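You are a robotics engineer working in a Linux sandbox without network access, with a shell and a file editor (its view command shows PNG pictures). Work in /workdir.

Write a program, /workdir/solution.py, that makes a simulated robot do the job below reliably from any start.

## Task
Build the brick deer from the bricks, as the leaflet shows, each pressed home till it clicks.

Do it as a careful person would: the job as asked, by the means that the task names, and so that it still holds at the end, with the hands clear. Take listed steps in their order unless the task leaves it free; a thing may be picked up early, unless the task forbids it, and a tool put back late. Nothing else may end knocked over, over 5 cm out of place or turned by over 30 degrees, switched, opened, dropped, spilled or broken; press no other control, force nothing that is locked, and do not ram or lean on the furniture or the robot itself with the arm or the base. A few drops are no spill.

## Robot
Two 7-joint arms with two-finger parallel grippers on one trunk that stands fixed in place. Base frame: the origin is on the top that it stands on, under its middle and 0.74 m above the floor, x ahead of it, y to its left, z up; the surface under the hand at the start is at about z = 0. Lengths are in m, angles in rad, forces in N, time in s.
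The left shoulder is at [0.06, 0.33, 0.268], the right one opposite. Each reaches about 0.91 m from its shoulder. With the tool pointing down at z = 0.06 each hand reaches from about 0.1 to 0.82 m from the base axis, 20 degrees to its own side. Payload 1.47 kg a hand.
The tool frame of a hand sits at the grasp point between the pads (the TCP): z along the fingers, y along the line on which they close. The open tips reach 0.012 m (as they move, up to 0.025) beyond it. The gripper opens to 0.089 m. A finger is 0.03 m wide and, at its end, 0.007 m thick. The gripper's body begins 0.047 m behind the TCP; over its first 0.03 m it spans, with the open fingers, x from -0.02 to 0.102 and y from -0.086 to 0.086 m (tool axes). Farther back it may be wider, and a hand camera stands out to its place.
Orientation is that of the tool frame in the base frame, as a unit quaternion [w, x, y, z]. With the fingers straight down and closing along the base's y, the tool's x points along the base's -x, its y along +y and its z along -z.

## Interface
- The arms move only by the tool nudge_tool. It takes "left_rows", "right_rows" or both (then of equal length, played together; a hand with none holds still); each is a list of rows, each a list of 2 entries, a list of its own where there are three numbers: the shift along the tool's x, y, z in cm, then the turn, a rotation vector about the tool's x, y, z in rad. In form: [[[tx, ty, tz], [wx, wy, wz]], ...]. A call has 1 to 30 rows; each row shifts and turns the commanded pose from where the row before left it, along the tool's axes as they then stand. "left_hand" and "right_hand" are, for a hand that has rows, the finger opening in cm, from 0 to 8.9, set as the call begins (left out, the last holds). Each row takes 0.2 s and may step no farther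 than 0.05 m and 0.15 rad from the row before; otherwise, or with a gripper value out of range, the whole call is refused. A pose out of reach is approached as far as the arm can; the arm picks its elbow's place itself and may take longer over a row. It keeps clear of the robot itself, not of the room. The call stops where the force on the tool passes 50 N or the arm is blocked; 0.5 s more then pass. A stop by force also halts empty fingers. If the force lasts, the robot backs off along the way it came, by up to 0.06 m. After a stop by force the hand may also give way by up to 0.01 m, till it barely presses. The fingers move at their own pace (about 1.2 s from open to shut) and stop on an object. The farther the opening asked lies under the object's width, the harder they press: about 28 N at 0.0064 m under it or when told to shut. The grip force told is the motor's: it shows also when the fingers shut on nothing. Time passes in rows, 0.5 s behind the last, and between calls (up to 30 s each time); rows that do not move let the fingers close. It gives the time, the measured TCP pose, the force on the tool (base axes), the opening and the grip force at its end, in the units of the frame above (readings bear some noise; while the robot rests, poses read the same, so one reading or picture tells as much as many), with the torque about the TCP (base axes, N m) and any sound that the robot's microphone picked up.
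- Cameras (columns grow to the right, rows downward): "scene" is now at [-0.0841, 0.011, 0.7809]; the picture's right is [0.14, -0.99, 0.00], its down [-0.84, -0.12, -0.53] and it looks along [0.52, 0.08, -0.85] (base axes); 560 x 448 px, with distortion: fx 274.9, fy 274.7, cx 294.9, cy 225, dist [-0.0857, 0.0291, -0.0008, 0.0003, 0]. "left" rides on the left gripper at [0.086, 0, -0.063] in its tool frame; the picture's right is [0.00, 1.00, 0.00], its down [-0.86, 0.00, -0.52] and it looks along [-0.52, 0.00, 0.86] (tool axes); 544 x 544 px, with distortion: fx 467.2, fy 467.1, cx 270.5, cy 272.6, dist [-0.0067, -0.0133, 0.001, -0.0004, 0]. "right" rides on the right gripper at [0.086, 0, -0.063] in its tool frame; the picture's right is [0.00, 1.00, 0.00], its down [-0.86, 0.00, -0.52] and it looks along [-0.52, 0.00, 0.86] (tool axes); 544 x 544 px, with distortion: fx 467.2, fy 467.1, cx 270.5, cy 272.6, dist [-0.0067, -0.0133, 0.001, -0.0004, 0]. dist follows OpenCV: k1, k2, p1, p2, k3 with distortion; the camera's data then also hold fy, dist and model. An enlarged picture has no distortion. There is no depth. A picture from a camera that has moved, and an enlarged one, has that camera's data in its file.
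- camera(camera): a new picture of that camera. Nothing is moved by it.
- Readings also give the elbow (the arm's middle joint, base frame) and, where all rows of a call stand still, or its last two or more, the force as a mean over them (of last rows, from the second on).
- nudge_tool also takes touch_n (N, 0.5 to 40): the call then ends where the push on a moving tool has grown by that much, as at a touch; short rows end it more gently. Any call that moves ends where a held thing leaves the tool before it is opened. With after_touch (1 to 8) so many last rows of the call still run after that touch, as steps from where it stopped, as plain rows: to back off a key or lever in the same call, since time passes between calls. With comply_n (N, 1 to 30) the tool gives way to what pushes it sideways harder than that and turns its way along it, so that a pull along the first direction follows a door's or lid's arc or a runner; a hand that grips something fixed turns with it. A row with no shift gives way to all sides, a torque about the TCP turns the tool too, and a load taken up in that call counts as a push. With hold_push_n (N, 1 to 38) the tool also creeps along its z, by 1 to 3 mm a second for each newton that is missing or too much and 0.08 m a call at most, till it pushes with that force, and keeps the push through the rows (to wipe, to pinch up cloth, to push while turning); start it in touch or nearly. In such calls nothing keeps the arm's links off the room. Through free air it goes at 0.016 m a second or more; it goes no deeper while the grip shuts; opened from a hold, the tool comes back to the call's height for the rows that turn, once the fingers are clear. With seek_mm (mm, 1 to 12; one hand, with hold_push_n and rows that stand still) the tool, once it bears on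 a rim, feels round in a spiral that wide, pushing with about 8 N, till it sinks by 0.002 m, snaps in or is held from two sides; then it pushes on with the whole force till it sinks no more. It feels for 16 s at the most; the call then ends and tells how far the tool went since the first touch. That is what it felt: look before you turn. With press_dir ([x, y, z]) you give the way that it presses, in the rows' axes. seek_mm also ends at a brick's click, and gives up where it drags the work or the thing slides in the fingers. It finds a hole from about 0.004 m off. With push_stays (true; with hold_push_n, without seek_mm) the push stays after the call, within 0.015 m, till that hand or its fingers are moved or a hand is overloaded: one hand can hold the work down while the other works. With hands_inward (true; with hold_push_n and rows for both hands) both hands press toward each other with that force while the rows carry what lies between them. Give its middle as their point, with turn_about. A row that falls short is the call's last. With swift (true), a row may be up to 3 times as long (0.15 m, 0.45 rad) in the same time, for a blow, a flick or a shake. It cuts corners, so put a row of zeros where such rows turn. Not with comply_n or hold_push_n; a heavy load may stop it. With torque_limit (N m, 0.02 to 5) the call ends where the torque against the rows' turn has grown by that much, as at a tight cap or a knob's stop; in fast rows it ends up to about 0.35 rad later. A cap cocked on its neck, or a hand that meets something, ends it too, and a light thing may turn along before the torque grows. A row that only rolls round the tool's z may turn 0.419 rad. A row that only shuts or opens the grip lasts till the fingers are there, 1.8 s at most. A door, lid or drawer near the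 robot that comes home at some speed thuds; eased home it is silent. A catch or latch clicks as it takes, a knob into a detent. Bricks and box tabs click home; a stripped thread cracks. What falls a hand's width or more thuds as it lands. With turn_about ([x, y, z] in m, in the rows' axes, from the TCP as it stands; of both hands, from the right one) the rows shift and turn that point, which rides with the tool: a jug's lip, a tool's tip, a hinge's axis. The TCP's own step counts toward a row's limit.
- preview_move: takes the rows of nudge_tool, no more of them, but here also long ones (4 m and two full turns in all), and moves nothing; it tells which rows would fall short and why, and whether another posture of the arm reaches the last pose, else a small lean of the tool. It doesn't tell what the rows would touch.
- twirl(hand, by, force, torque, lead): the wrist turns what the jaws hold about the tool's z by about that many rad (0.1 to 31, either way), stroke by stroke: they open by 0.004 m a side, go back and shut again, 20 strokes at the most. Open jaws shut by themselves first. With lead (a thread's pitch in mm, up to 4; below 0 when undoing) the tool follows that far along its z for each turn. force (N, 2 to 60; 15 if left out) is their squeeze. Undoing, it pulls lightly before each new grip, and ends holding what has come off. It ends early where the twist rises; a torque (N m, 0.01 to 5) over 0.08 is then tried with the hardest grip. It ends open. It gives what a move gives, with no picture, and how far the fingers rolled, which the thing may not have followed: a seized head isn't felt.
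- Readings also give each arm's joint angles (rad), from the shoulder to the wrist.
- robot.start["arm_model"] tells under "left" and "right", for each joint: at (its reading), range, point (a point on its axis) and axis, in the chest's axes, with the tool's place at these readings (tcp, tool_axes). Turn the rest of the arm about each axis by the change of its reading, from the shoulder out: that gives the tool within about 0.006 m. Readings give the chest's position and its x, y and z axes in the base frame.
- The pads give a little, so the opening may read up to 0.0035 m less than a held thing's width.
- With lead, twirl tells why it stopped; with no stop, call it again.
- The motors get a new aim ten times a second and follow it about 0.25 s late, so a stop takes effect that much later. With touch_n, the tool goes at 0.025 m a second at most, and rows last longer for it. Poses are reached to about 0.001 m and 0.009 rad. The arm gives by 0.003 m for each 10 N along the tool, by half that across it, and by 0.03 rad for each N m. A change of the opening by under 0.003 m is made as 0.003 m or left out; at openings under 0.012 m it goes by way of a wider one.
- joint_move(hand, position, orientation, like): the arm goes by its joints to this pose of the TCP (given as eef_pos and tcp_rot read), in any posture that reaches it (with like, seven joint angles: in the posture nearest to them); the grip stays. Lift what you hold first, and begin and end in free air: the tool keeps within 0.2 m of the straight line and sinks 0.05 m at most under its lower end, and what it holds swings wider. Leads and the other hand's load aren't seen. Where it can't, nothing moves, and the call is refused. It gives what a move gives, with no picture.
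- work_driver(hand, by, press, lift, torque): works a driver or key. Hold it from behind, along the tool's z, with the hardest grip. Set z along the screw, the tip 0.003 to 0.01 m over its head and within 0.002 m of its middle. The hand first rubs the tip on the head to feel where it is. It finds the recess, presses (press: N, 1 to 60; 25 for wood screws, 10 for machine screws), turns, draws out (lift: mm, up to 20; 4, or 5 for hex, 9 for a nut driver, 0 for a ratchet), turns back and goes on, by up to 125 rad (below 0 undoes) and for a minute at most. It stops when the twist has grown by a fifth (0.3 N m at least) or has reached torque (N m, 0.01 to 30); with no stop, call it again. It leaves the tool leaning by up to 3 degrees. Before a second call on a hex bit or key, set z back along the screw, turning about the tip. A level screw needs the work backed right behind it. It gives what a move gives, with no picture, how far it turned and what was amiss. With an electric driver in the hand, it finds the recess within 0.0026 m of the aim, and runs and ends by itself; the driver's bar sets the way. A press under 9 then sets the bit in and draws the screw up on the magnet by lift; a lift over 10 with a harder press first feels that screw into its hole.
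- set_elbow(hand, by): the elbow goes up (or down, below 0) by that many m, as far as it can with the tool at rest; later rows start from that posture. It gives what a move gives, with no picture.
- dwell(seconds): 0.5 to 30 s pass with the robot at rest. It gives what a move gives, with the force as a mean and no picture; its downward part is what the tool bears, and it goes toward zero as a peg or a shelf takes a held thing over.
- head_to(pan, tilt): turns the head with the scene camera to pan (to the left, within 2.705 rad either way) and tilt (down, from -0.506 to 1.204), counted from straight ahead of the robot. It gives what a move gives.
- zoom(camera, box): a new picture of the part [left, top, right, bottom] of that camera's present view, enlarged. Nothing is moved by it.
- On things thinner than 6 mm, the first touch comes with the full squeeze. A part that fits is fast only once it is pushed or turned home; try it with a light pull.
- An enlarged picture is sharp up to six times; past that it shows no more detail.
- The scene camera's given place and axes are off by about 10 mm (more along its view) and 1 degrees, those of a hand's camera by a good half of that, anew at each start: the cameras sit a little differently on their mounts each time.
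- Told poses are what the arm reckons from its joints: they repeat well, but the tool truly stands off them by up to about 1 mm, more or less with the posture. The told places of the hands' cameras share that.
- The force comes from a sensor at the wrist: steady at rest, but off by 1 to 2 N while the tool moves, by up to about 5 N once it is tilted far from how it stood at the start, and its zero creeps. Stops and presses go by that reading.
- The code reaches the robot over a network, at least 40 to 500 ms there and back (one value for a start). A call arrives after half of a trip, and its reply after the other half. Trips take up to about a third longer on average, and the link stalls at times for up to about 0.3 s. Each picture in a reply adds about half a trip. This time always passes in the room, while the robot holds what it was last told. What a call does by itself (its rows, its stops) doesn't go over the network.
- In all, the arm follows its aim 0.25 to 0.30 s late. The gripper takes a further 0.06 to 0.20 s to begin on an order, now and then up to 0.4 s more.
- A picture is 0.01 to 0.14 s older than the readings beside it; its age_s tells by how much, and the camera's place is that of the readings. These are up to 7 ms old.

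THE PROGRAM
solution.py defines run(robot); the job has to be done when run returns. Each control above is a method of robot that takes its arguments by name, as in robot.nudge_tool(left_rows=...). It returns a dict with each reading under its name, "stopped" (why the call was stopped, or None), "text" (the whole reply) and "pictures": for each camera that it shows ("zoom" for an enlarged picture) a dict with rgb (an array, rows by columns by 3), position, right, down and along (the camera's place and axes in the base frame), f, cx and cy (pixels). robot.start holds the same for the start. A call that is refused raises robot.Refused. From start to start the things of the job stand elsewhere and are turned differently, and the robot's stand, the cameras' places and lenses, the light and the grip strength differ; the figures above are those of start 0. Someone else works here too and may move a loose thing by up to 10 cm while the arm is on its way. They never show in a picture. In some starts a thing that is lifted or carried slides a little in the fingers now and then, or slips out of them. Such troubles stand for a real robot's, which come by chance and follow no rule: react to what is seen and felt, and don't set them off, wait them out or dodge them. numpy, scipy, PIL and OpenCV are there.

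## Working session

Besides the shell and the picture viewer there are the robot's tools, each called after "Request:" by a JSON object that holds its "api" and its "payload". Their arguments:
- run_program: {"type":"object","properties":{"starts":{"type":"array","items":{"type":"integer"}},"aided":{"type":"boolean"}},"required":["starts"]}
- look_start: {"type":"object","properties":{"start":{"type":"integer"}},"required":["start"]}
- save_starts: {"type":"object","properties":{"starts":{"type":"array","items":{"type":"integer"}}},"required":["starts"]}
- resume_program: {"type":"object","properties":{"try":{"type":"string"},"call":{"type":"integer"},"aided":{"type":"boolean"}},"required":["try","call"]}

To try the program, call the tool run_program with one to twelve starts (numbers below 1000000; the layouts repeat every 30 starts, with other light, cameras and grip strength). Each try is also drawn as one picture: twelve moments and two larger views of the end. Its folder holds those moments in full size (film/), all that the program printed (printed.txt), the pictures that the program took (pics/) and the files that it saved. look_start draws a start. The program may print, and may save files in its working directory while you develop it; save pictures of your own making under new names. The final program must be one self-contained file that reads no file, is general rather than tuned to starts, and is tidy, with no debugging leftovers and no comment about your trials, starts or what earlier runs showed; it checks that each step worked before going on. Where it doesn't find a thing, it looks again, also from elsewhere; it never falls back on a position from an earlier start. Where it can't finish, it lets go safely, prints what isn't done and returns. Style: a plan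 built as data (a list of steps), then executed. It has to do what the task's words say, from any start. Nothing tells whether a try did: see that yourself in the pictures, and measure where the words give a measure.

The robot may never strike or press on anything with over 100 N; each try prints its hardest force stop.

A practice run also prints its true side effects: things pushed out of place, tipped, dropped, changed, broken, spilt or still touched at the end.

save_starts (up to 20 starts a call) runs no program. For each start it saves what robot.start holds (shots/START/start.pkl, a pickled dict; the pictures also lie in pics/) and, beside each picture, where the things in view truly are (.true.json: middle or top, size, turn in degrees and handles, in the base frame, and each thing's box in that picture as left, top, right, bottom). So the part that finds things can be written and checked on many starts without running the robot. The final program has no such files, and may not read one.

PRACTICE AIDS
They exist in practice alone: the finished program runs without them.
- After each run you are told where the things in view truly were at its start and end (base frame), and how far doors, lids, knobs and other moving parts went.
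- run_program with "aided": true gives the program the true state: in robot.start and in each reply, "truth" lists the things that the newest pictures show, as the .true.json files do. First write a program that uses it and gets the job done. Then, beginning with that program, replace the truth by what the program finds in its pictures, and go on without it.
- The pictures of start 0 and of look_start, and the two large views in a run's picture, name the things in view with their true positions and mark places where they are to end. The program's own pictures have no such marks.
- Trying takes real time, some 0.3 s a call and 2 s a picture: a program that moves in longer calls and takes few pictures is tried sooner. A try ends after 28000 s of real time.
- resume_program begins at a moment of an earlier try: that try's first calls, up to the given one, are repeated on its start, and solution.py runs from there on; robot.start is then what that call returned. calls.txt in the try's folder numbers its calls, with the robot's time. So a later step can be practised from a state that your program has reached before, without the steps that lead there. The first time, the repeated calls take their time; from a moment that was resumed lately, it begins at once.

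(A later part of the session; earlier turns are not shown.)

View /tmp/a.png

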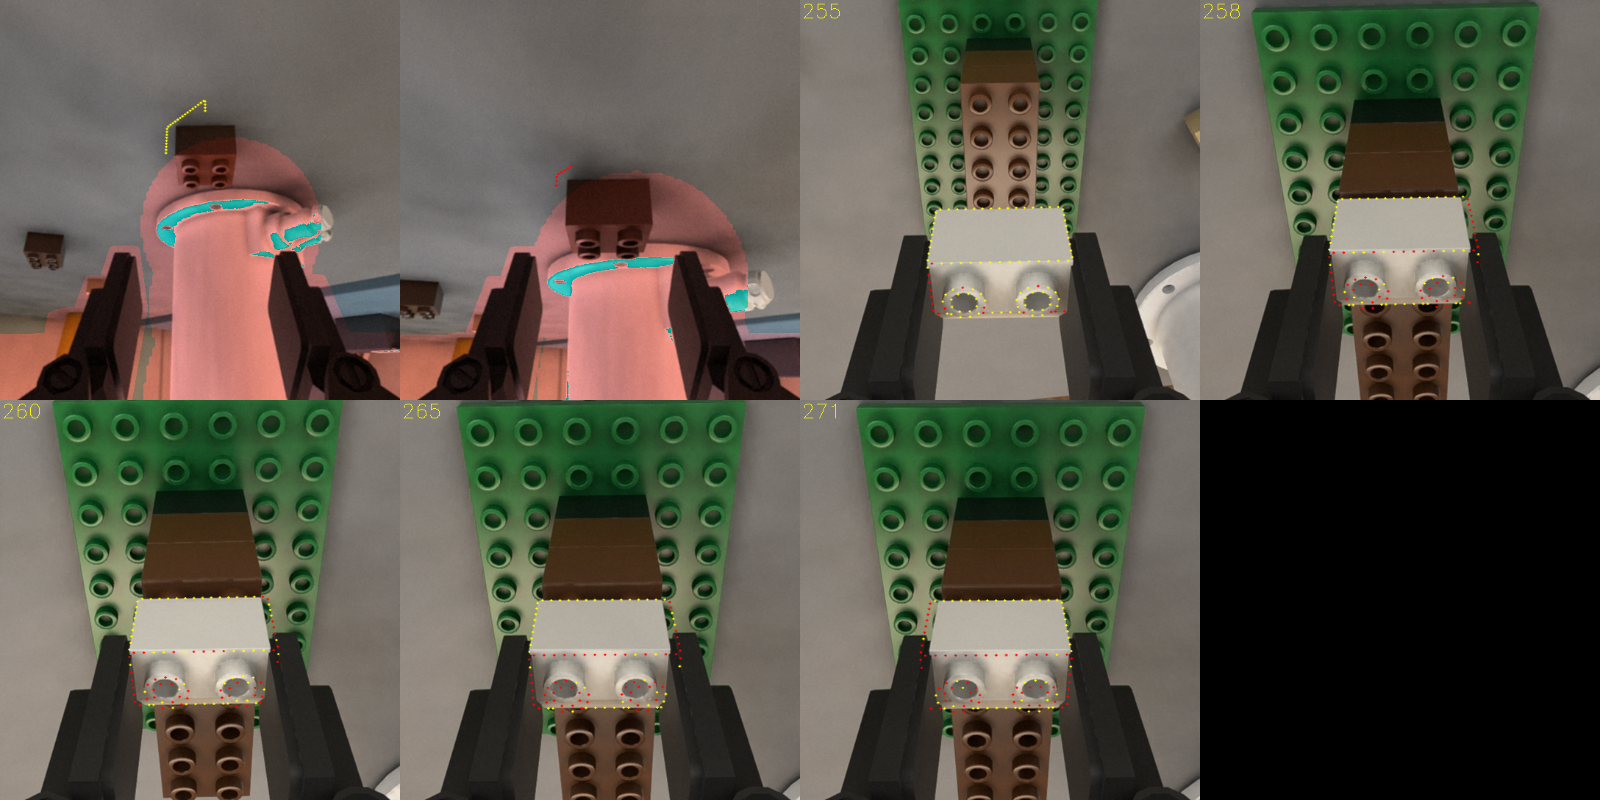

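```bash
cd /workdir && sed -n 1,108p src/30_vision.py; cat held.py
```

```text
# ---------------------------------------------------------------- pictures and edge fitting

def told_pose(picture):
    frame = np.eye(4)
    axes = np.c_[picture["right"], picture["down"], picture["along"]]
    frame[:3, :3] = Rotation.from_matrix(axes).as_matrix()
    frame[:3, 3] = picture["position"]
    return frame


class Camera:
    """A pinhole camera at a place."""

    def __init__(self, picture, frame):
        self.f = picture["f"]
        self.centre = np.array([picture["cx"], picture["cy"]])
        self.shape = np.array(np.shape(picture["rgb"])[1::-1])
        self.pose = frame

    @property
    def eye(self):
        return self.pose[:3, 3]

    def project(self, points):
        local = (points - self.eye) @ self.pose[:3, :3]
        return self.centre + self.f * local[..., :2] / np.maximum(local[..., 2:], 1e-3)

    def rays(self, pixels):
        return (np.asarray(pixels, float) - self.centre) / self.f @ self.pose[:3, :2].T + self.pose[:3, 2]

    def ground(self, pixels, height=0.0):
        """Where the rays of these pixels meet a level plane."""
        rays = self.rays(pixels)
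        return self.eye + rays * (height - self.eye[2]) / np.minimum(rays[..., 2:], -1e-3)

    def pixels(self, step=1):
        return np.dstack(np.meshgrid(*(np.arange((step - 1) / 2, size, step) for size in self.shape)))

    def shows(self, pixels, margin=3):
        return ((pixels >= margin) & (pixels <= self.shape - 1 - margin)).all(-1)

    def scale(self, point):
        """Pixels to the metre at this point."""
        return self.f / np.maximum((point - self.eye) @ self.pose[:3, 2], 0.02)

    def normals(self, points, tangents):
        along = unit(self.project(points + 1e-4 * tangents) - self.project(points))
        return np.stack([-along[..., 1], along[..., 0]], -1)

    def meets(self, balls, rays):
        """Which of these rays run into any of the balls."""
        apart = balls[:, :3] - self.eye
        spare = (apart ** 2).sum(1) - balls[:, 3] ** 2
        return (unit(rays) @ apart[spare > 0].T > np.sqrt(spare[spare > 0])).any(-1)

    def mask(self, bodies=(), balls=None):
        """The pixels that show any of these bodies or balls."""
        mask = np.zeros(self.shape[::-1], np.uint8)
        if balls is not None:
            coarse = self.meets(balls, self.rays(self.pixels(4))).astype(np.uint8)
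            mask = cv2.resize(coarse, mask.shape[::-1], interpolation=cv2.INTER_NEAREST)
        for body in bodies:
            points = apply(body.pose, np.vstack([body.solid.hull, body.solid.points]))
            points = points[(points - self.eye) @ self.pose[:3, 2] > 0.015]
            if len(points) > 2:
                cv2.fillConvexPoly(mask, cv2.convexHull(np.round(self.project(points)).astype(np.int32)), 1)
        return mask > 0


class View(Camera):
    """A picture without distortion, with its camera and its edge strengths.

    blocked: the pixels that are to be ignored; puzzling: those that show something unexplained.
    """

    def __init__(self, picture, correction=np.eye(4), tint=1.0):
        self.told = told_pose(picture)
        super().__init__(picture, self.told @ correction)
        self.rgb = np.asarray(picture["rgb"])
        if picture.get("dist") is not None:
            lens = np.array([[self.f, 0, picture["cx"]], [0, picture["fy"], picture["cy"]], [0, 0, 1]])
            ideal = np.array([[self.f, 0, picture["cx"]], [0, self.f, picture["cy"]], [0, 0, 1]])
            maps = cv2.initUndistortRectifyMap(lens, np.array(picture["dist"], float), None, ideal,
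                                               self.rgb.shape[1::-1], cv2.CV_32FC1)
            self.rgb = cv2.remap(self.rgb, *maps, cv2.INTER_CUBIC, borderMode=cv2.BORDER_REPLICATE)
        self.smooth = cv2.GaussianBlur(np.float32(self.rgb / tint), (0, 0), 0.8)
        across = cv2.Scharr(self.smooth, -1, 1, 0, scale=1 / 32)
        down = cv2.Scharr(self.smooth, -1, 0, 1, scale=1 / 32)
        self.tensor = np.dstack([(across * across).sum(2), (across * down).sum(2), (down * down).sum(2)])
        self.slope = np.sqrt(self.tensor[..., 0] + self.tensor[..., 2])
        self.noise = max(float(np.percentile(self.slope, 35)), 0.4)
        self.blocked, self.puzzling = np.zeros((2, *self.slope.shape), bool)

    def clear(self, pixels, margin=3):
        """Which of these pixels are in the picture and not blocked."""
        columns, rows = np.moveaxis(np.clip(np.round(pixels), 0, self.shape - 1).astype(int), -1, 0)
        return self.shows(pixels, margin) & ~self.blocked[rows, columns]

    def greenness(self):
        red, green, blue = np.moveaxis(self.smooth, -1, 0)
        return (green - np.maximum(red, blue)) / (green + 15)

    def edge_strength(self, pixels, normals):
        """Strength of an edge across these normals, in units of the picture's grain."""
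        xx, xy, yy = np.moveaxis(sample(self.tensor, pixels), -1, 0)
        across = xx * normals[..., 0] ** 2 + 2 * xy * normals[..., 0] * normals[..., 1] + yy * normals[..., 1] ** 2
        return np.sqrt(np.maximum(across - 2 * (xx + yy - across), 0)) / self.noise

import glob,re,sys
import numpy as np
n=0
for d in sys.argv[1:]:
  for f in sorted(glob.glob(f'runs/{d}*/log.txt')):
    L=open(f).read().split('\n'); kind=None; first=False
    for i,l in enumerate(L):
        if l.startswith('STEP'): call=l.split()[-1]
        if l.startswith(' take'): kind=re.match(r' take (.*?) (left|right)',l)[1]; first=True
        if l.startswith('  held'):
            v=np.array(l[l.index('[')+1:l.index(']')].split(),float); n+=first
            if np.abs(v[[0,2]]).max()>1.6 or abs(v[4])>2.2:
                nxt=[x for x in L[i:i+40] if x.startswith(('  touch','SETB',' lay'))][:1]
                print(f.split('/')[1][:3],f.split('start')[1][:-8],call,kind,'T' if first else '-',v[[0,1,2,4]],l.split()[-1],re.sub(r'\s+',' ',nxt[0])[:26] if nxt else '')
            first=False
print(n)
```

```bash
cd /workdir && ls && ls src && wc -l src/*.py && cat build.sh
```

```text
an.py
build.sh
col_035_029_028.pkl
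dev.py
devlog.py
drops.py
dv.py
e1.py
e2.py
e3.py
e_drop.py
e_over.py
e_post.py
e_probe.py
e_self.py
e_slip.py
e_swing.py
ed.py
exp_common.py
held.py
keep_023.py
kin0.py
last.sh
lg.sh
mktruth.py
mont.py
ovl.py
pics
post1.py
post2.py
post3.py
post4.py
pr.py
rp.py
runs
shots
solution.py
src
src_025
src_026
src_028
src_030
src_035
src_037
st.py
start0
t1.py
t10.py
t11.py
t12.py
t13.py
t14.py
t15.py
t16.py
t17.py
t18.py
t19.py
t2.py
t20.py
t21.py
t22.py
t23.py
t24.py
t25.py
t26.py
t27.py
t28.py
t29.py
t3.py
t30.py
t31.py
t32.py
t33.py
t34.py
t35.py
t36.py
t37.py
t38.py
t39.py
t4.py
t40.py
t41.py
t42.py
t43.py
t44.py
t45.py
t46.py
t47.py
t5.py
t6.py
t7.py
t8.py
t9.py
tab.py
tri.py
truth_data.py
unused.py
10_base.py
15_plan.py
20_solids.py
30_vision.py
40_arms.py
45_rig.py
50_room.py
55_bricks.py
60_table.py
65_lookout.py
70_moves.py
80_builder.py
    83 src/10_base.py
    34 src/15_plan.py
   179 src/20_solids.py
   216 src/30_vision.py
   318 src/40_arms.py
   111 src/45_rig.py
   129 src/50_room.py
   220 src/55_bricks.py
   141 src/60_table.py
   359 src/65_lookout.py
   253 src/70_moves.py
   478 src/80_builder.py
  2521 total
#!/bin/bash
# [FINAL=1] build.sh [extra files appended for experiments]
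cd /workdir; python3 - "$@" <<'P'
import glob,sys,os
text='\n\n'.join(open(f).read().rstrip('\n')+'\n' for f in sorted(glob.glob('src/*.py')))
if os.environ.get('FINAL'):
    text=''.join(l for l in text.splitlines(True) if not l.rstrip().endswith('#dev'))
else:
    text+='\n\n'+open('devlog.py').read()
open('dev.py','w').write(text)
for f in sys.argv[1:]: text+='\n\n'+open(f).read()
open('solution.py','w').write(text)
P
```

```bash
cd /workdir && cat src/80*.py
```

```text
# ---------------------------------------------------------------- seeing a held brick and its seat

CLOSE_UP = (80, 120, 460, 500)
TILTED = (0.002, 0.001, 0.003, 0.003, 0.06, 0.02)


def slid_poses(view, arm, covers):
    """The likeliest poses for a held brick that may have slid and turned between the fingers."""
    best = []
    for depth, tilt in itertools.product(np.arange(-0.003, 0.013, 0.003), np.arange(-0.32, 0.33, 0.08)):
        middle = arm.tool @ pose((0, 0, depth), (0, tilt, 0))
        lines = outline(view, [arm.held], middle, covers)
        if len(lines.points) > 24:
            frames = flat_grid(middle, np.linspace(-0.018, 0.018, 73), np.linspace(-0.0015, 0.0015, 5), [0])
            scores = edge_scores(view, frames, lines.points[::2], lines.tangents[::2])
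            best.append((scores.max(), frames[scores.argmax()]))
    return [frame for _, frame in sorted(best, key=lambda pair: -pair[0])[:5]]


def see_held(view, arm, thorough):
    """The held brick as the view shows it, in the tool's frame; a tilt too slight to be sure of is left out."""
    covers = fingers(arm.tool, arm.opening)
    found = fit(view, [arm.held], arm.tool, TILTED, 0.002, covers)
    if thorough or found.support < 0.42:
        others = [fit(view, [arm.held], frame, TILTED, NEAR_EDGE, covers) for frame in slid_poses(view, arm, covers)]
        found = max([found] + [other for other in others if clearly_better(other, found)], key=merit)
    change = inverse(arm.tool) @ found.pose
    log("  held", p6(change), round(found.support, 2))  #dev
    if found.support < 0.3:
        raise Setback("the brick is not to be made out in the hand")
    corners = apply(arm.held.pose, arm.held.solid.corners)
    if abs(turn_of(change)[1]) * np.ptp(corners[:, 0]) < 0.001:
        shift = apply(change, corners.mean(0)) - corners.mean(0)
        change = inverse(arm.tool) @ fit(view, [arm.held], arm.tool @ pose(shift), LEVEL, NEAR_EDGE, covers).pose
    return Body(arm.held.solid, change @ arm.held.pose)


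def level_move(planned, seen):
    """The move over the table that takes a brick from where it was expected to where it is seen.

    None if what is seen is something else, or lies on another face.
    """
    if seen.kind != planned.kind or np.linalg.norm(middle_of(seen) - middle_of(planned)) > 0.012:
        return None
    change = nearest(alike(seen.kind, seen.pose), planned.pose) @ inverse(planned.pose)
    turn = flat(0, 0, yaw_of(change))
    shift = middle_of(seen) - apply(turn, middle_of(planned))
    slack = 1 if lies_flat(planned.pose) else 2
    if gap(turn, change)[1] > 0.15 * slack or abs(shift[2]) > 0.004 * slack or abs(yaw_of(change)) > 0.5:
        return None
    return pose(shift * (1, 1, 0)) @ turn


def see_work(view, arm, table, step, reach):
    """Fits the bricks about a step's seat, and corrects the base's pose by them; gives the fit."""
    seat = seat_of(step)
    upper = [body for body in moved(inverse(seat), table.work()) if body.pose[2, 3] + body.solid.high[2] > -0.022]
    covers = fingers(arm.tool, arm.opening) + (moved(arm.tool, [arm.held]) if arm.held else [])
    found = fit(view, upper, table.base @ seat, LEVEL, reach, covers)
    log("  seat", p6(inverse(table.base @ seat) @ found.pose)[[0, 1, 2, 5]], round(found.support, 2))  #dev
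    if found.support < 0.35:
        raise BaseMoved("the work is not where it was")
    table.base = found.pose @ inverse(seat)
    return found


# ---------------------------------------------------------------- building

GUARD = 5
SIGHTING_HEIGHT = 0.009
LAST_HEIGHT = 0.0054
MOUTH_HEIGHT = 0.00375
JAM_HEIGHT = 0.0024
CLICK_HEIGHT = 0.0016
# The first go is set off on purpose: resting on top of the studs tells the seat's height exactly.
OFFSETS = [(0, 0.0025, 0), (0, 0, 0), (0, 0, 0), (0.0007, 0, 0), (-0.0007, 0, 0), (0, 0.0007, 0), (0, -0.0007, 0)]
LIGHT_PUSH, GRIP_LIMIT, FINGERTIP_LIMIT = 5, 23, 42
TRIES = 16


class Builder:
    """Takes bricks and presses them home.

    kind: that of the brick in the hand; face: the one to lay it on, or None while the grip is good for pressing.
    """

    def __init__(self, rig, table, lookout):
        self.rig, self.table, self.lookout = rig, table, lookout
        self.planner = Planner(rig, table)
        self.base_lost = False
        self.kind = self.face = self.descent = None
        self.clicked = self.firmed = False
        self.doubts = self.balks = 0

    def holder(self):
        return next((arm for arm in self.rig.arms if arm.held is not None), None)

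    def go_over(self, arm, way):
        arm.tried.append(way.goal)
        travel(self.table, arm, way.joints)

    def creep(self, arm, goal):
        """Moves the tool in a straight line, ready to stop at a touch."""
        self.descent = self.descent or (arm, arm.tool)
        if self.rig.glide(arm, goal, step=0.02, touch_n=GUARD)["stopped"] or gap(arm.tool, goal)[0] > 0.006:
            log("  creep stopped", arm.force, p6(inverse(goal) @ arm.tool))  #dev
            raise Setback(f"the {arm.name} hand was stopped on its way down")

    def rise(self):
        """Takes the hand that has crept down among the bricks straight up, and back to where it came from."""
        (arm, hover), self.descent = self.descent, None
        height = (hover @ pose((0, 0, HOVER)) - arm.tool)[2, 3]
        if height > 0.001:
            self.rig.glide(arm, raised(arm.tool, height), step=0.012, rest=0)
        self.rig.glide(arm, hover, rest=0)

    def check_way(self, arm, space, goals):
        joints = arm.joints[None]
        for goal in goals:
            joints, room = space.glide(joints, goal[None])
            if room[0] < 0.001:
                raise Setback("the way down is not clear")

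    def holds(self, arm):
        return arm.opening > 0.5 * width_of(arm.held)

    def check_hold(self, arm):
        if not self.holds(arm):
            raise Setback(f"the brick is not in the {arm.name} hand")

    def close_in(self, take):
        """Brings the open hand down round a loose brick, looking on the way; gives the brick and the tool's goal."""
        table, arm, planned = self.table, take.arm, take.brick
        self.lookout.survey(arm)
        brick = next((brick for brick in table.loose if level_move(planned, brick) is not None), None)
        if brick is None:
            raise Setback(f"the {planned.kind} is not where it was")
        goal = level_move(planned, brick) @ take.approach.goal
        self.check_way(arm, table.space(arm, take.opening, without=brick), [just_over(goal), goal])
        self.creep(arm, just_over(goal))
        view = self.lookout.look(arm, CLOSE_UP if take.grip.face is None else None)
        seen = self.lookout.refit(view, brick) or (None if lies_flat(brick.pose) else brick)
        move = seen and level_move(planned, seen)
        if move is None:
            table.mistrust(brick, 0.13, 0.6)
            raise Setback(f"the {planned.kind} is not where it was")
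        log("  moved by", p6(inverse(goal) @ move @ take.approach.goal)[[0, 1, 5]], "from survey", p6(inverse(planned.pose) @ move @ planned.pose)[[0, 1, 5]])  #dev
        goal = move @ take.approach.goal
        if gap(arm.tool, just_over(goal))[0] > 0.002:
            self.creep(arm, just_over(goal))
        self.creep(arm, goal)
        return brick, goal

    def take(self, take):
        """Grips a loose brick and lifts it."""
        rig, table, arm = self.rig, self.table, take.arm
        log(" take", take.brick.kind, arm.name, p6(take.brick.pose), lying_face(take.brick), "to", take.grip.face, "lean", laying_lean(take.approach.goal, BOTTOM)[0].round(2), round(take.grip.width, 3), round(take.approach.cost, 2))  #dev
        rig.set_fingers(arm, take.opening)
        self.go_over(arm, take.approach)
        brick, goal = self.close_in(take)
        rig.set_fingers(arm, 0.0)
        table.forget(brick)
        off = inverse(goal) @ arm.tool
        log("  gripped", arm.opening, p6(off), arm.force)  #dev
        grip = take.grip.tool @ pose(off[:3, 3] * (1, 0, 1), turn_of(off) * (0, 1, 0))
        arm.held = Body(KINDS[brick.kind].solid, inverse(grip))
        self.kind, self.face, self.balks = brick.kind, take.grip.face, 0
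        if abs(arm.opening - take.grip.width) > 0.0045:
            self.face = self.face or BOTTOM
        self.check_hold(arm)
        self.rise()
        self.check_hold(arm)

    def home(self, arm, step):
        """The tool's pose with the held brick in its seat."""
        seat = nearest(alike(step.kind, self.table.base @ seat_of(step)), arm.tool @ arm.held.pose)
        return seat @ inverse(arm.held.pose)

    def sight(self, arm, step, height=None):
        """Looks at the held brick and its seat together; gives the tool's pose with the brick in its seat.

        A picture is unsure along the line of sight only; the brick's height over its seat, if known, settles that.
        """
        self.check_hold(arm)
        view = self.rig.look(arm, CLOSE_UP)
        arm.held = see_held(view, arm, False)
        found = see_work(view, arm, self.table, step, 0.004)
        if height is not None:
            ray = apply(found.pose, np.average(found.outline.points, 0, found.agrees)) - view.eye
            error = (arm.tool - self.home(arm, step))[2, 3] - height
            log("  settle", (1000 * error).round(2), (ray @ arm.tool[:3, :3] / ray[2]).round(2))  #dev
            self.table.base = pose(ray * error / ray[2]) @ self.table.base
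        return self.home(arm, step)

    def line_up(self, arm, step):
        """Brings the held brick to a little over its studs; gives the tool's pose with the brick in its seat."""
        home = self.home(arm, step)
        for _ in range(4):
            self.creep(arm, raised(home, SIGHTING_HEIGHT))
            before, home = home, self.sight(arm, step)
            if gap(before, home)[0] < 0.002 and gap(before, home)[1] < 0.02:
                return home
        raise Setback("the brick does not keep still over its seat")

    def steady(self, arm, goal):
        """Brings the held brick to a near place more exactly than one move does; the tool keeps its tilt."""
        for count, gain in enumerate((0.8, 0.7, 0.6, 0.6)):
            shift = ((goal - arm.tool) @ arm.held.pose)[:3, 3]
            turn = turn_of(goal @ inverse(arm.tool)) * (0, 0, 1)
            log("  at", (1000 * shift).round(2), np.degrees(turn[2]).round(2))  #dev
            if count and np.linalg.norm(shift[:2]) + abs(turn[2]) * arm.held.solid.size[0] / 2 < 0.00055:
                break
            self.rig.shift(arm, shift * (gain, gain, 0.9), turn * gain)

    def touch(self, arm, zero):
        """Comes straight down until the tool bears on something."""
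        start = arm.tool
        for _ in range(12):
            if (arm.force - zero)[2] > 1.5:
                return
            self.rig.shift(arm, (start - arm.tool)[:3, 3] * (0.5, 0.5, 0) - (0, 0, 0.0011))
        raise Setback(f"there is nothing under the {arm.name} hand")

    def ease(self, arm, lead, lift=0.0):
        """Takes back the push that has built up since the arm had this lead."""
        change = lead - arm.lead()
        self.rig.shift(arm, change[:3] + (0, 0, lift), change[3:])

    def press(self, arm, zero, allowed):
        """Presses harder and harder, without pushing sideways, until the force is what allowed() gives."""
        start = arm.tool
        for _ in range(24):
            load, limit = arm.force - zero, allowed()
            log("   press", load, p6(inverse(start) @ arm.tool), limit)  #dev
            if load[2] > limit - 1 or (start - arm.tool)[2, 3] > 0.006:
                break
            self.rig.bear(arm, start[:3, 3], (-load[0], -load[1], min(6, 2 + limit - load[2])))
        self.table.base = pose((arm.tool - start)[:3, 3] * (1, 1, 0)) @ self.table.base

    def seat(self, arm, step):
        """Feels the held brick onto its studs and presses it down; tells whether it clicked home.

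        A brick that rests on the studs, or jams just after it has entered, is lifted and set on anew.
        """
        rig = self.rig
        home = self.line_up(arm, step)
        zero, top, clicks, jams = arm.force, -np.inf, rig.sounds["click"], 0

        def height():
            return arm.tool[2, 3] - top + STUD_HEIGHT

        def allowed():
            nonlocal clicks
            if height() > CLICK_HEIGHT:
                clicks = rig.sounds["click"]
            if rig.sounds["click"] > clicks:
                return 0
            return LIGHT_PUSH if height() > MOUTH_HEIGHT else min(GRIP_LIMIT, 1 + 4.5 * step.studs)

        for offset in OFFSETS:
            self.steady(arm, raised(home, LAST_HEIGHT) @ pose(offset))
            lead = arm.lead()
            self.touch(arm, zero)
            log("  touch", (1000 * (arm.tool - home)[2, 3]).round(2), p6(inverse(home) @ arm.tool)[:2], arm.force - zero)  #dev
            if height() < STUD_HEIGHT + 0.0005:
                self.press(arm, zero, allowed)
            jams += height() < MOUTH_HEIGHT
            if height() < JAM_HEIGHT or jams > 2:
                self.ease(arm, lead)
                log("   ease", arm.force - zero, (1000 * height()).round(2), rig.sounds["click"] > clicks)  #dev
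                return rig.sounds["click"] > clicks
            top = max(top, arm.tool[2, 3])
            home = self.sight(arm, step, height())
            log("   JAM", (1000 * height()).round(2)) if height() < MOUTH_HEIGHT else 0  #dev
            self.ease(arm, lead, LAST_HEIGHT - height())
        raise Setback("the brick does not go onto its studs")

    def put(self, arm, step, way):
        """Carries the held brick to its seat, presses it on and lets go."""
        table = self.table
        self.go_over(arm, way)
        self.check_hold(arm)
        self.face = BOTTOM
        arm.held = see_held(self.rig.look(arm, CLOSE_UP), arm, True)
        self.face = None
        see_work(self.lookout.survey(arm), arm, table, step, 0.007)
        opening = arm.opening + SNUG
        self.check_way(arm, table.space(arm, opening), [self.home(arm, step)])
        self.face = BOTTOM
        self.clicked, self.firmed = self.seat(arm, step), False
        self.rig.set_fingers(arm, opening)
        arm.held = None
        table.built.append(Body(KINDS[step.kind].solid, seat_of(step)))
        self.rise()

    def firm(self, step, spot, limit, opening=0.0):
        """Presses with the fingertips on the studs over a spot of the base plate; gives what was heard."""
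        rig, table, before = self.rig, self.table, self.rig.sounds.copy()
        over = np.add(spot, (0, 0, STUD_HEIGHT + finger_reach(opening) + 0.006))
        goals = [table.base @ downward(over, yaw) for yaw in VIEW_YAWS[::4 if opening else 2]]
        options = [(way.cost + gap(arm.tool, table.base)[0], arm, way) for arm in rig.arms
                   for way in approaches(table.space(arm, opening), goals) if way]
        if not options:
            raise Setback(f"no hand can press on the {step.name}")
        _, arm, way = min(options, key=lambda option: option[0])
        tool = inverse(table.base) @ way.goal
        rig.set_fingers(arm, opening)
        self.go_over(arm, way)
        see_work(self.lookout.survey(arm), arm, table, step, 0.007)
        self.creep(arm, table.base @ tool)
        zero, lead = arm.force, arm.lead()
        self.touch(arm, zero)
        self.press(arm, zero, lambda: limit)
        self.ease(arm, lead, 0.002)
        self.rise()
        return rig.sounds - before

    def mislay(self, kind, point):
        """Notes that a brick has got away about here."""
        table = self.table
        table.fallen.add(kind)
        table.heed(point, 0.08, 1)
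        table.heed(point, 0.2, 0.5)
        table.over_work = table.at_base(point)

    def confirm(self, step):
        """Presses the last brick home if it has not clicked yet, and checks by sight that it sits in its seat."""
        table = self.table
        if not (self.clicked or self.firmed):
            top = apply(seat_of(step), KINDS[step.kind].solid.studs.mean(0))
            self.clicked = self.firm(step, top, min(FINGERTIP_LIMIT, 6 * step.studs))["click"] > 0
            self.firmed = True
            self.doubts += not self.clicked
        arm, tools = min(self.rig.arms, key=lambda arm: gap(arm.tool, table.base)[0]), []
        for least in (0.45, 0.45, 0.33 if self.clicked else 0.45):
            if tools or not self.lookout.faces(arm, table.standing()[-1]):
                arm = self.lookout.face_brick(table.standing()[-1], tools)
            tools.append(arm.tool)
            found = see_work(self.lookout.survey(arm), arm, table, step, 0.005)
            table.base = levelled(table.base)
            own = found.agrees[found.outline.owner == found.outline.owner.max()]
            log("  confirm", len(own), own.mean().round(2))  #dev
            if own.mean() > least:
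                return True
        self.mislay(step.kind, (table.base @ table.built.pop().pose)[:3, 3])
        raise Setback("the brick is not in its seat")

    def balk(self, brick):
        """Gives up the spot for a brick, as something seems to lie there; but not spot after spot."""
        self.balks += 1
        if self.balks < 3:
            self.table.heed(middle_of(brick), 0.04, 1)
            raise Setback(f"something lies where the {brick.kind} was to be laid")

    def lay_down(self, arm):
        """Sets the held brick down on the table, if it can be done where it can then be taken with a better grip."""
        rig, table = self.rig, self.table
        layings = self.planner.layings(arm, self.kind, arm.held, self.face or BOTTOM)
        if not layings:
            raise Setback(f"there is no place to lay the {self.kind}")
        way, brick = self.planner.helpful(layings) or layings[0]
        log(" lay", p6(brick.pose), self.face, laying_lean(way.goal, BOTTOM)[0].round(2))  #dev
        self.go_over(arm, way)
        self.check_hold(arm)
        view = self.lookout.survey(arm)
        if view.puzzling[grown(view.mask([body_of(brick)]), 20)].any():
            self.balk(brick)
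        space = table.space(arm, arm.opening + ROOMY, arm.held)
        self.check_way(arm, space, [just_over(way.goal), raised(way.goal, 0.003)])
        self.creep(arm, just_over(way.goal))
        rig.glide(arm, raised(way.goal, -0.001), step=0.002, touch_n=2)
        self.check_hold(arm)
        log("  laid", p6(inverse(way.goal) @ arm.tool), arm.force)  #dev
        if (arm.tool - way.goal)[2, 3] > 0.006:
            self.balk(brick)
        rig.set_fingers(arm, arm.opening + ROOMY)
        arm.held = None
        table.loose.append(brick)
        self.rise()

    def recover(self):
        """Notes a lost brick, lifts the hands out of tight places, and finds the base again if it was lost."""
        rig, table = self.rig, self.table
        for arm in rig.arms:
            if arm.held is not None and not self.holds(arm):
                log("  LOST at", p6(arm.tool), arm.opening)  #dev
                self.mislay(self.kind, (arm.tool @ arm.held.pose)[:3, 3])
                arm.held = None
                rig.set_fingers(arm, arm.opening + SNUG)
        if self.descent is not None:
            self.rise()
        if self.base_lost:
            self.lookout.locate_base()
            self.base_lost = False
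        if table.base is not None:
            table.base = levelled(table.base)

    def advance(self, step):
        """Has one go at a step; a brick that is not gripped right for its seat is laid down to be taken anew."""
        if self.holder() is None:
            self.lookout.search(step.kind)
            self.take(self.planner.choose(step))
        arm = self.holder()
        way = None if self.face else self.planner.seating(arm, step, inverse(arm.held.pose), arm.opening)
        if way is None:
            self.lay_down(arm)
        else:
            self.put(arm, step, way)

    def build(self, step):
        """Takes a step of the plan further; tells whether it is done."""
        if len(self.table.built) == PLAN.index(step):
            self.advance(step)
        return len(self.table.built) > PLAN.index(step) and self.confirm(step)

    def secure(self, firming):
        """Presses on the finished deer if a joint is in doubt; tells whether all has stayed together."""
        if not self.doubts + self.rig.sounds["pop"]:
            return True
        spot = (firming.x * PITCH, firming.y * PITCH, firming.level * PLATE)
        return not self.firm(firming.step, spot, firming.force, firming.opening)["pop"]

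    def leave(self):
        """Lays down what is still held and takes the hands away."""
        if self.holder() is not None:
            self.lay_down(self.holder())
        self.lookout.park()

    def persist(self, job):
        """Has goes at a job, recovering from setbacks, until one ends without telling False; tells whether one did."""
        setbacks = 0
        self.planner.forget_tries()
        for _ in range(job.tries):
            log("STEP", job.name, "call", self.rig.calls)  #dev
            for arm in self.rig.arms:
                arm.unrest = 0.4 * max(setbacks - 1, 0)
            try:
                self.recover()
                if job.action(*job.arguments) is not False:
                    return True
            except Setback as setback:
                log("SETBACK", setback)  #dev
                print(f"{job.name}: {setback}")
                self.base_lost |= isinstance(setback, BaseMoved)
                setbacks += 1
        return False


# ---------------------------------------------------------------- the whole job

Job = namedtuple("Job", "name tries action arguments")


def jobs_for(builder, first_view):
    lookout = builder.lookout
    return ([Job("finding the base plate", 3, lookout.spot_base, [first_view])]
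            + [Job(f"calibrating the {arm.name} camera", 3, lookout.calibrate, [arm]) for arm in builder.rig.arms]
            + [Job("looking at the leaflet", 3, lookout.study_leaflet, [])]
            + [Job(step.name, TRIES, builder.build, [step]) for step in PLAN]
            + [Job(f"firming the {firming.step.name}", 3, builder.secure, [firming]) for firming in FIRMINGS])


def run(robot):
    rig = Rig(robot)
    try:
        table, view = look_over_room(rig)
    except Setback as setback:
        print(f"Nothing is built: {setback}")
        return
    builder = Builder(rig, table, Lookout(rig, table))
    jobs = jobs_for(builder, view)
    while jobs and builder.persist(jobs[0]):
        jobs.pop(0)
    builder.base_lost = False
    leaving = Job("taking the hands away", 4, builder.leave, [])
    if not builder.persist(leaving):
        jobs.append(leaving)
    print("Not done: " + ", ".join(job.name for job in jobs) if jobs else "The deer is built.")
```

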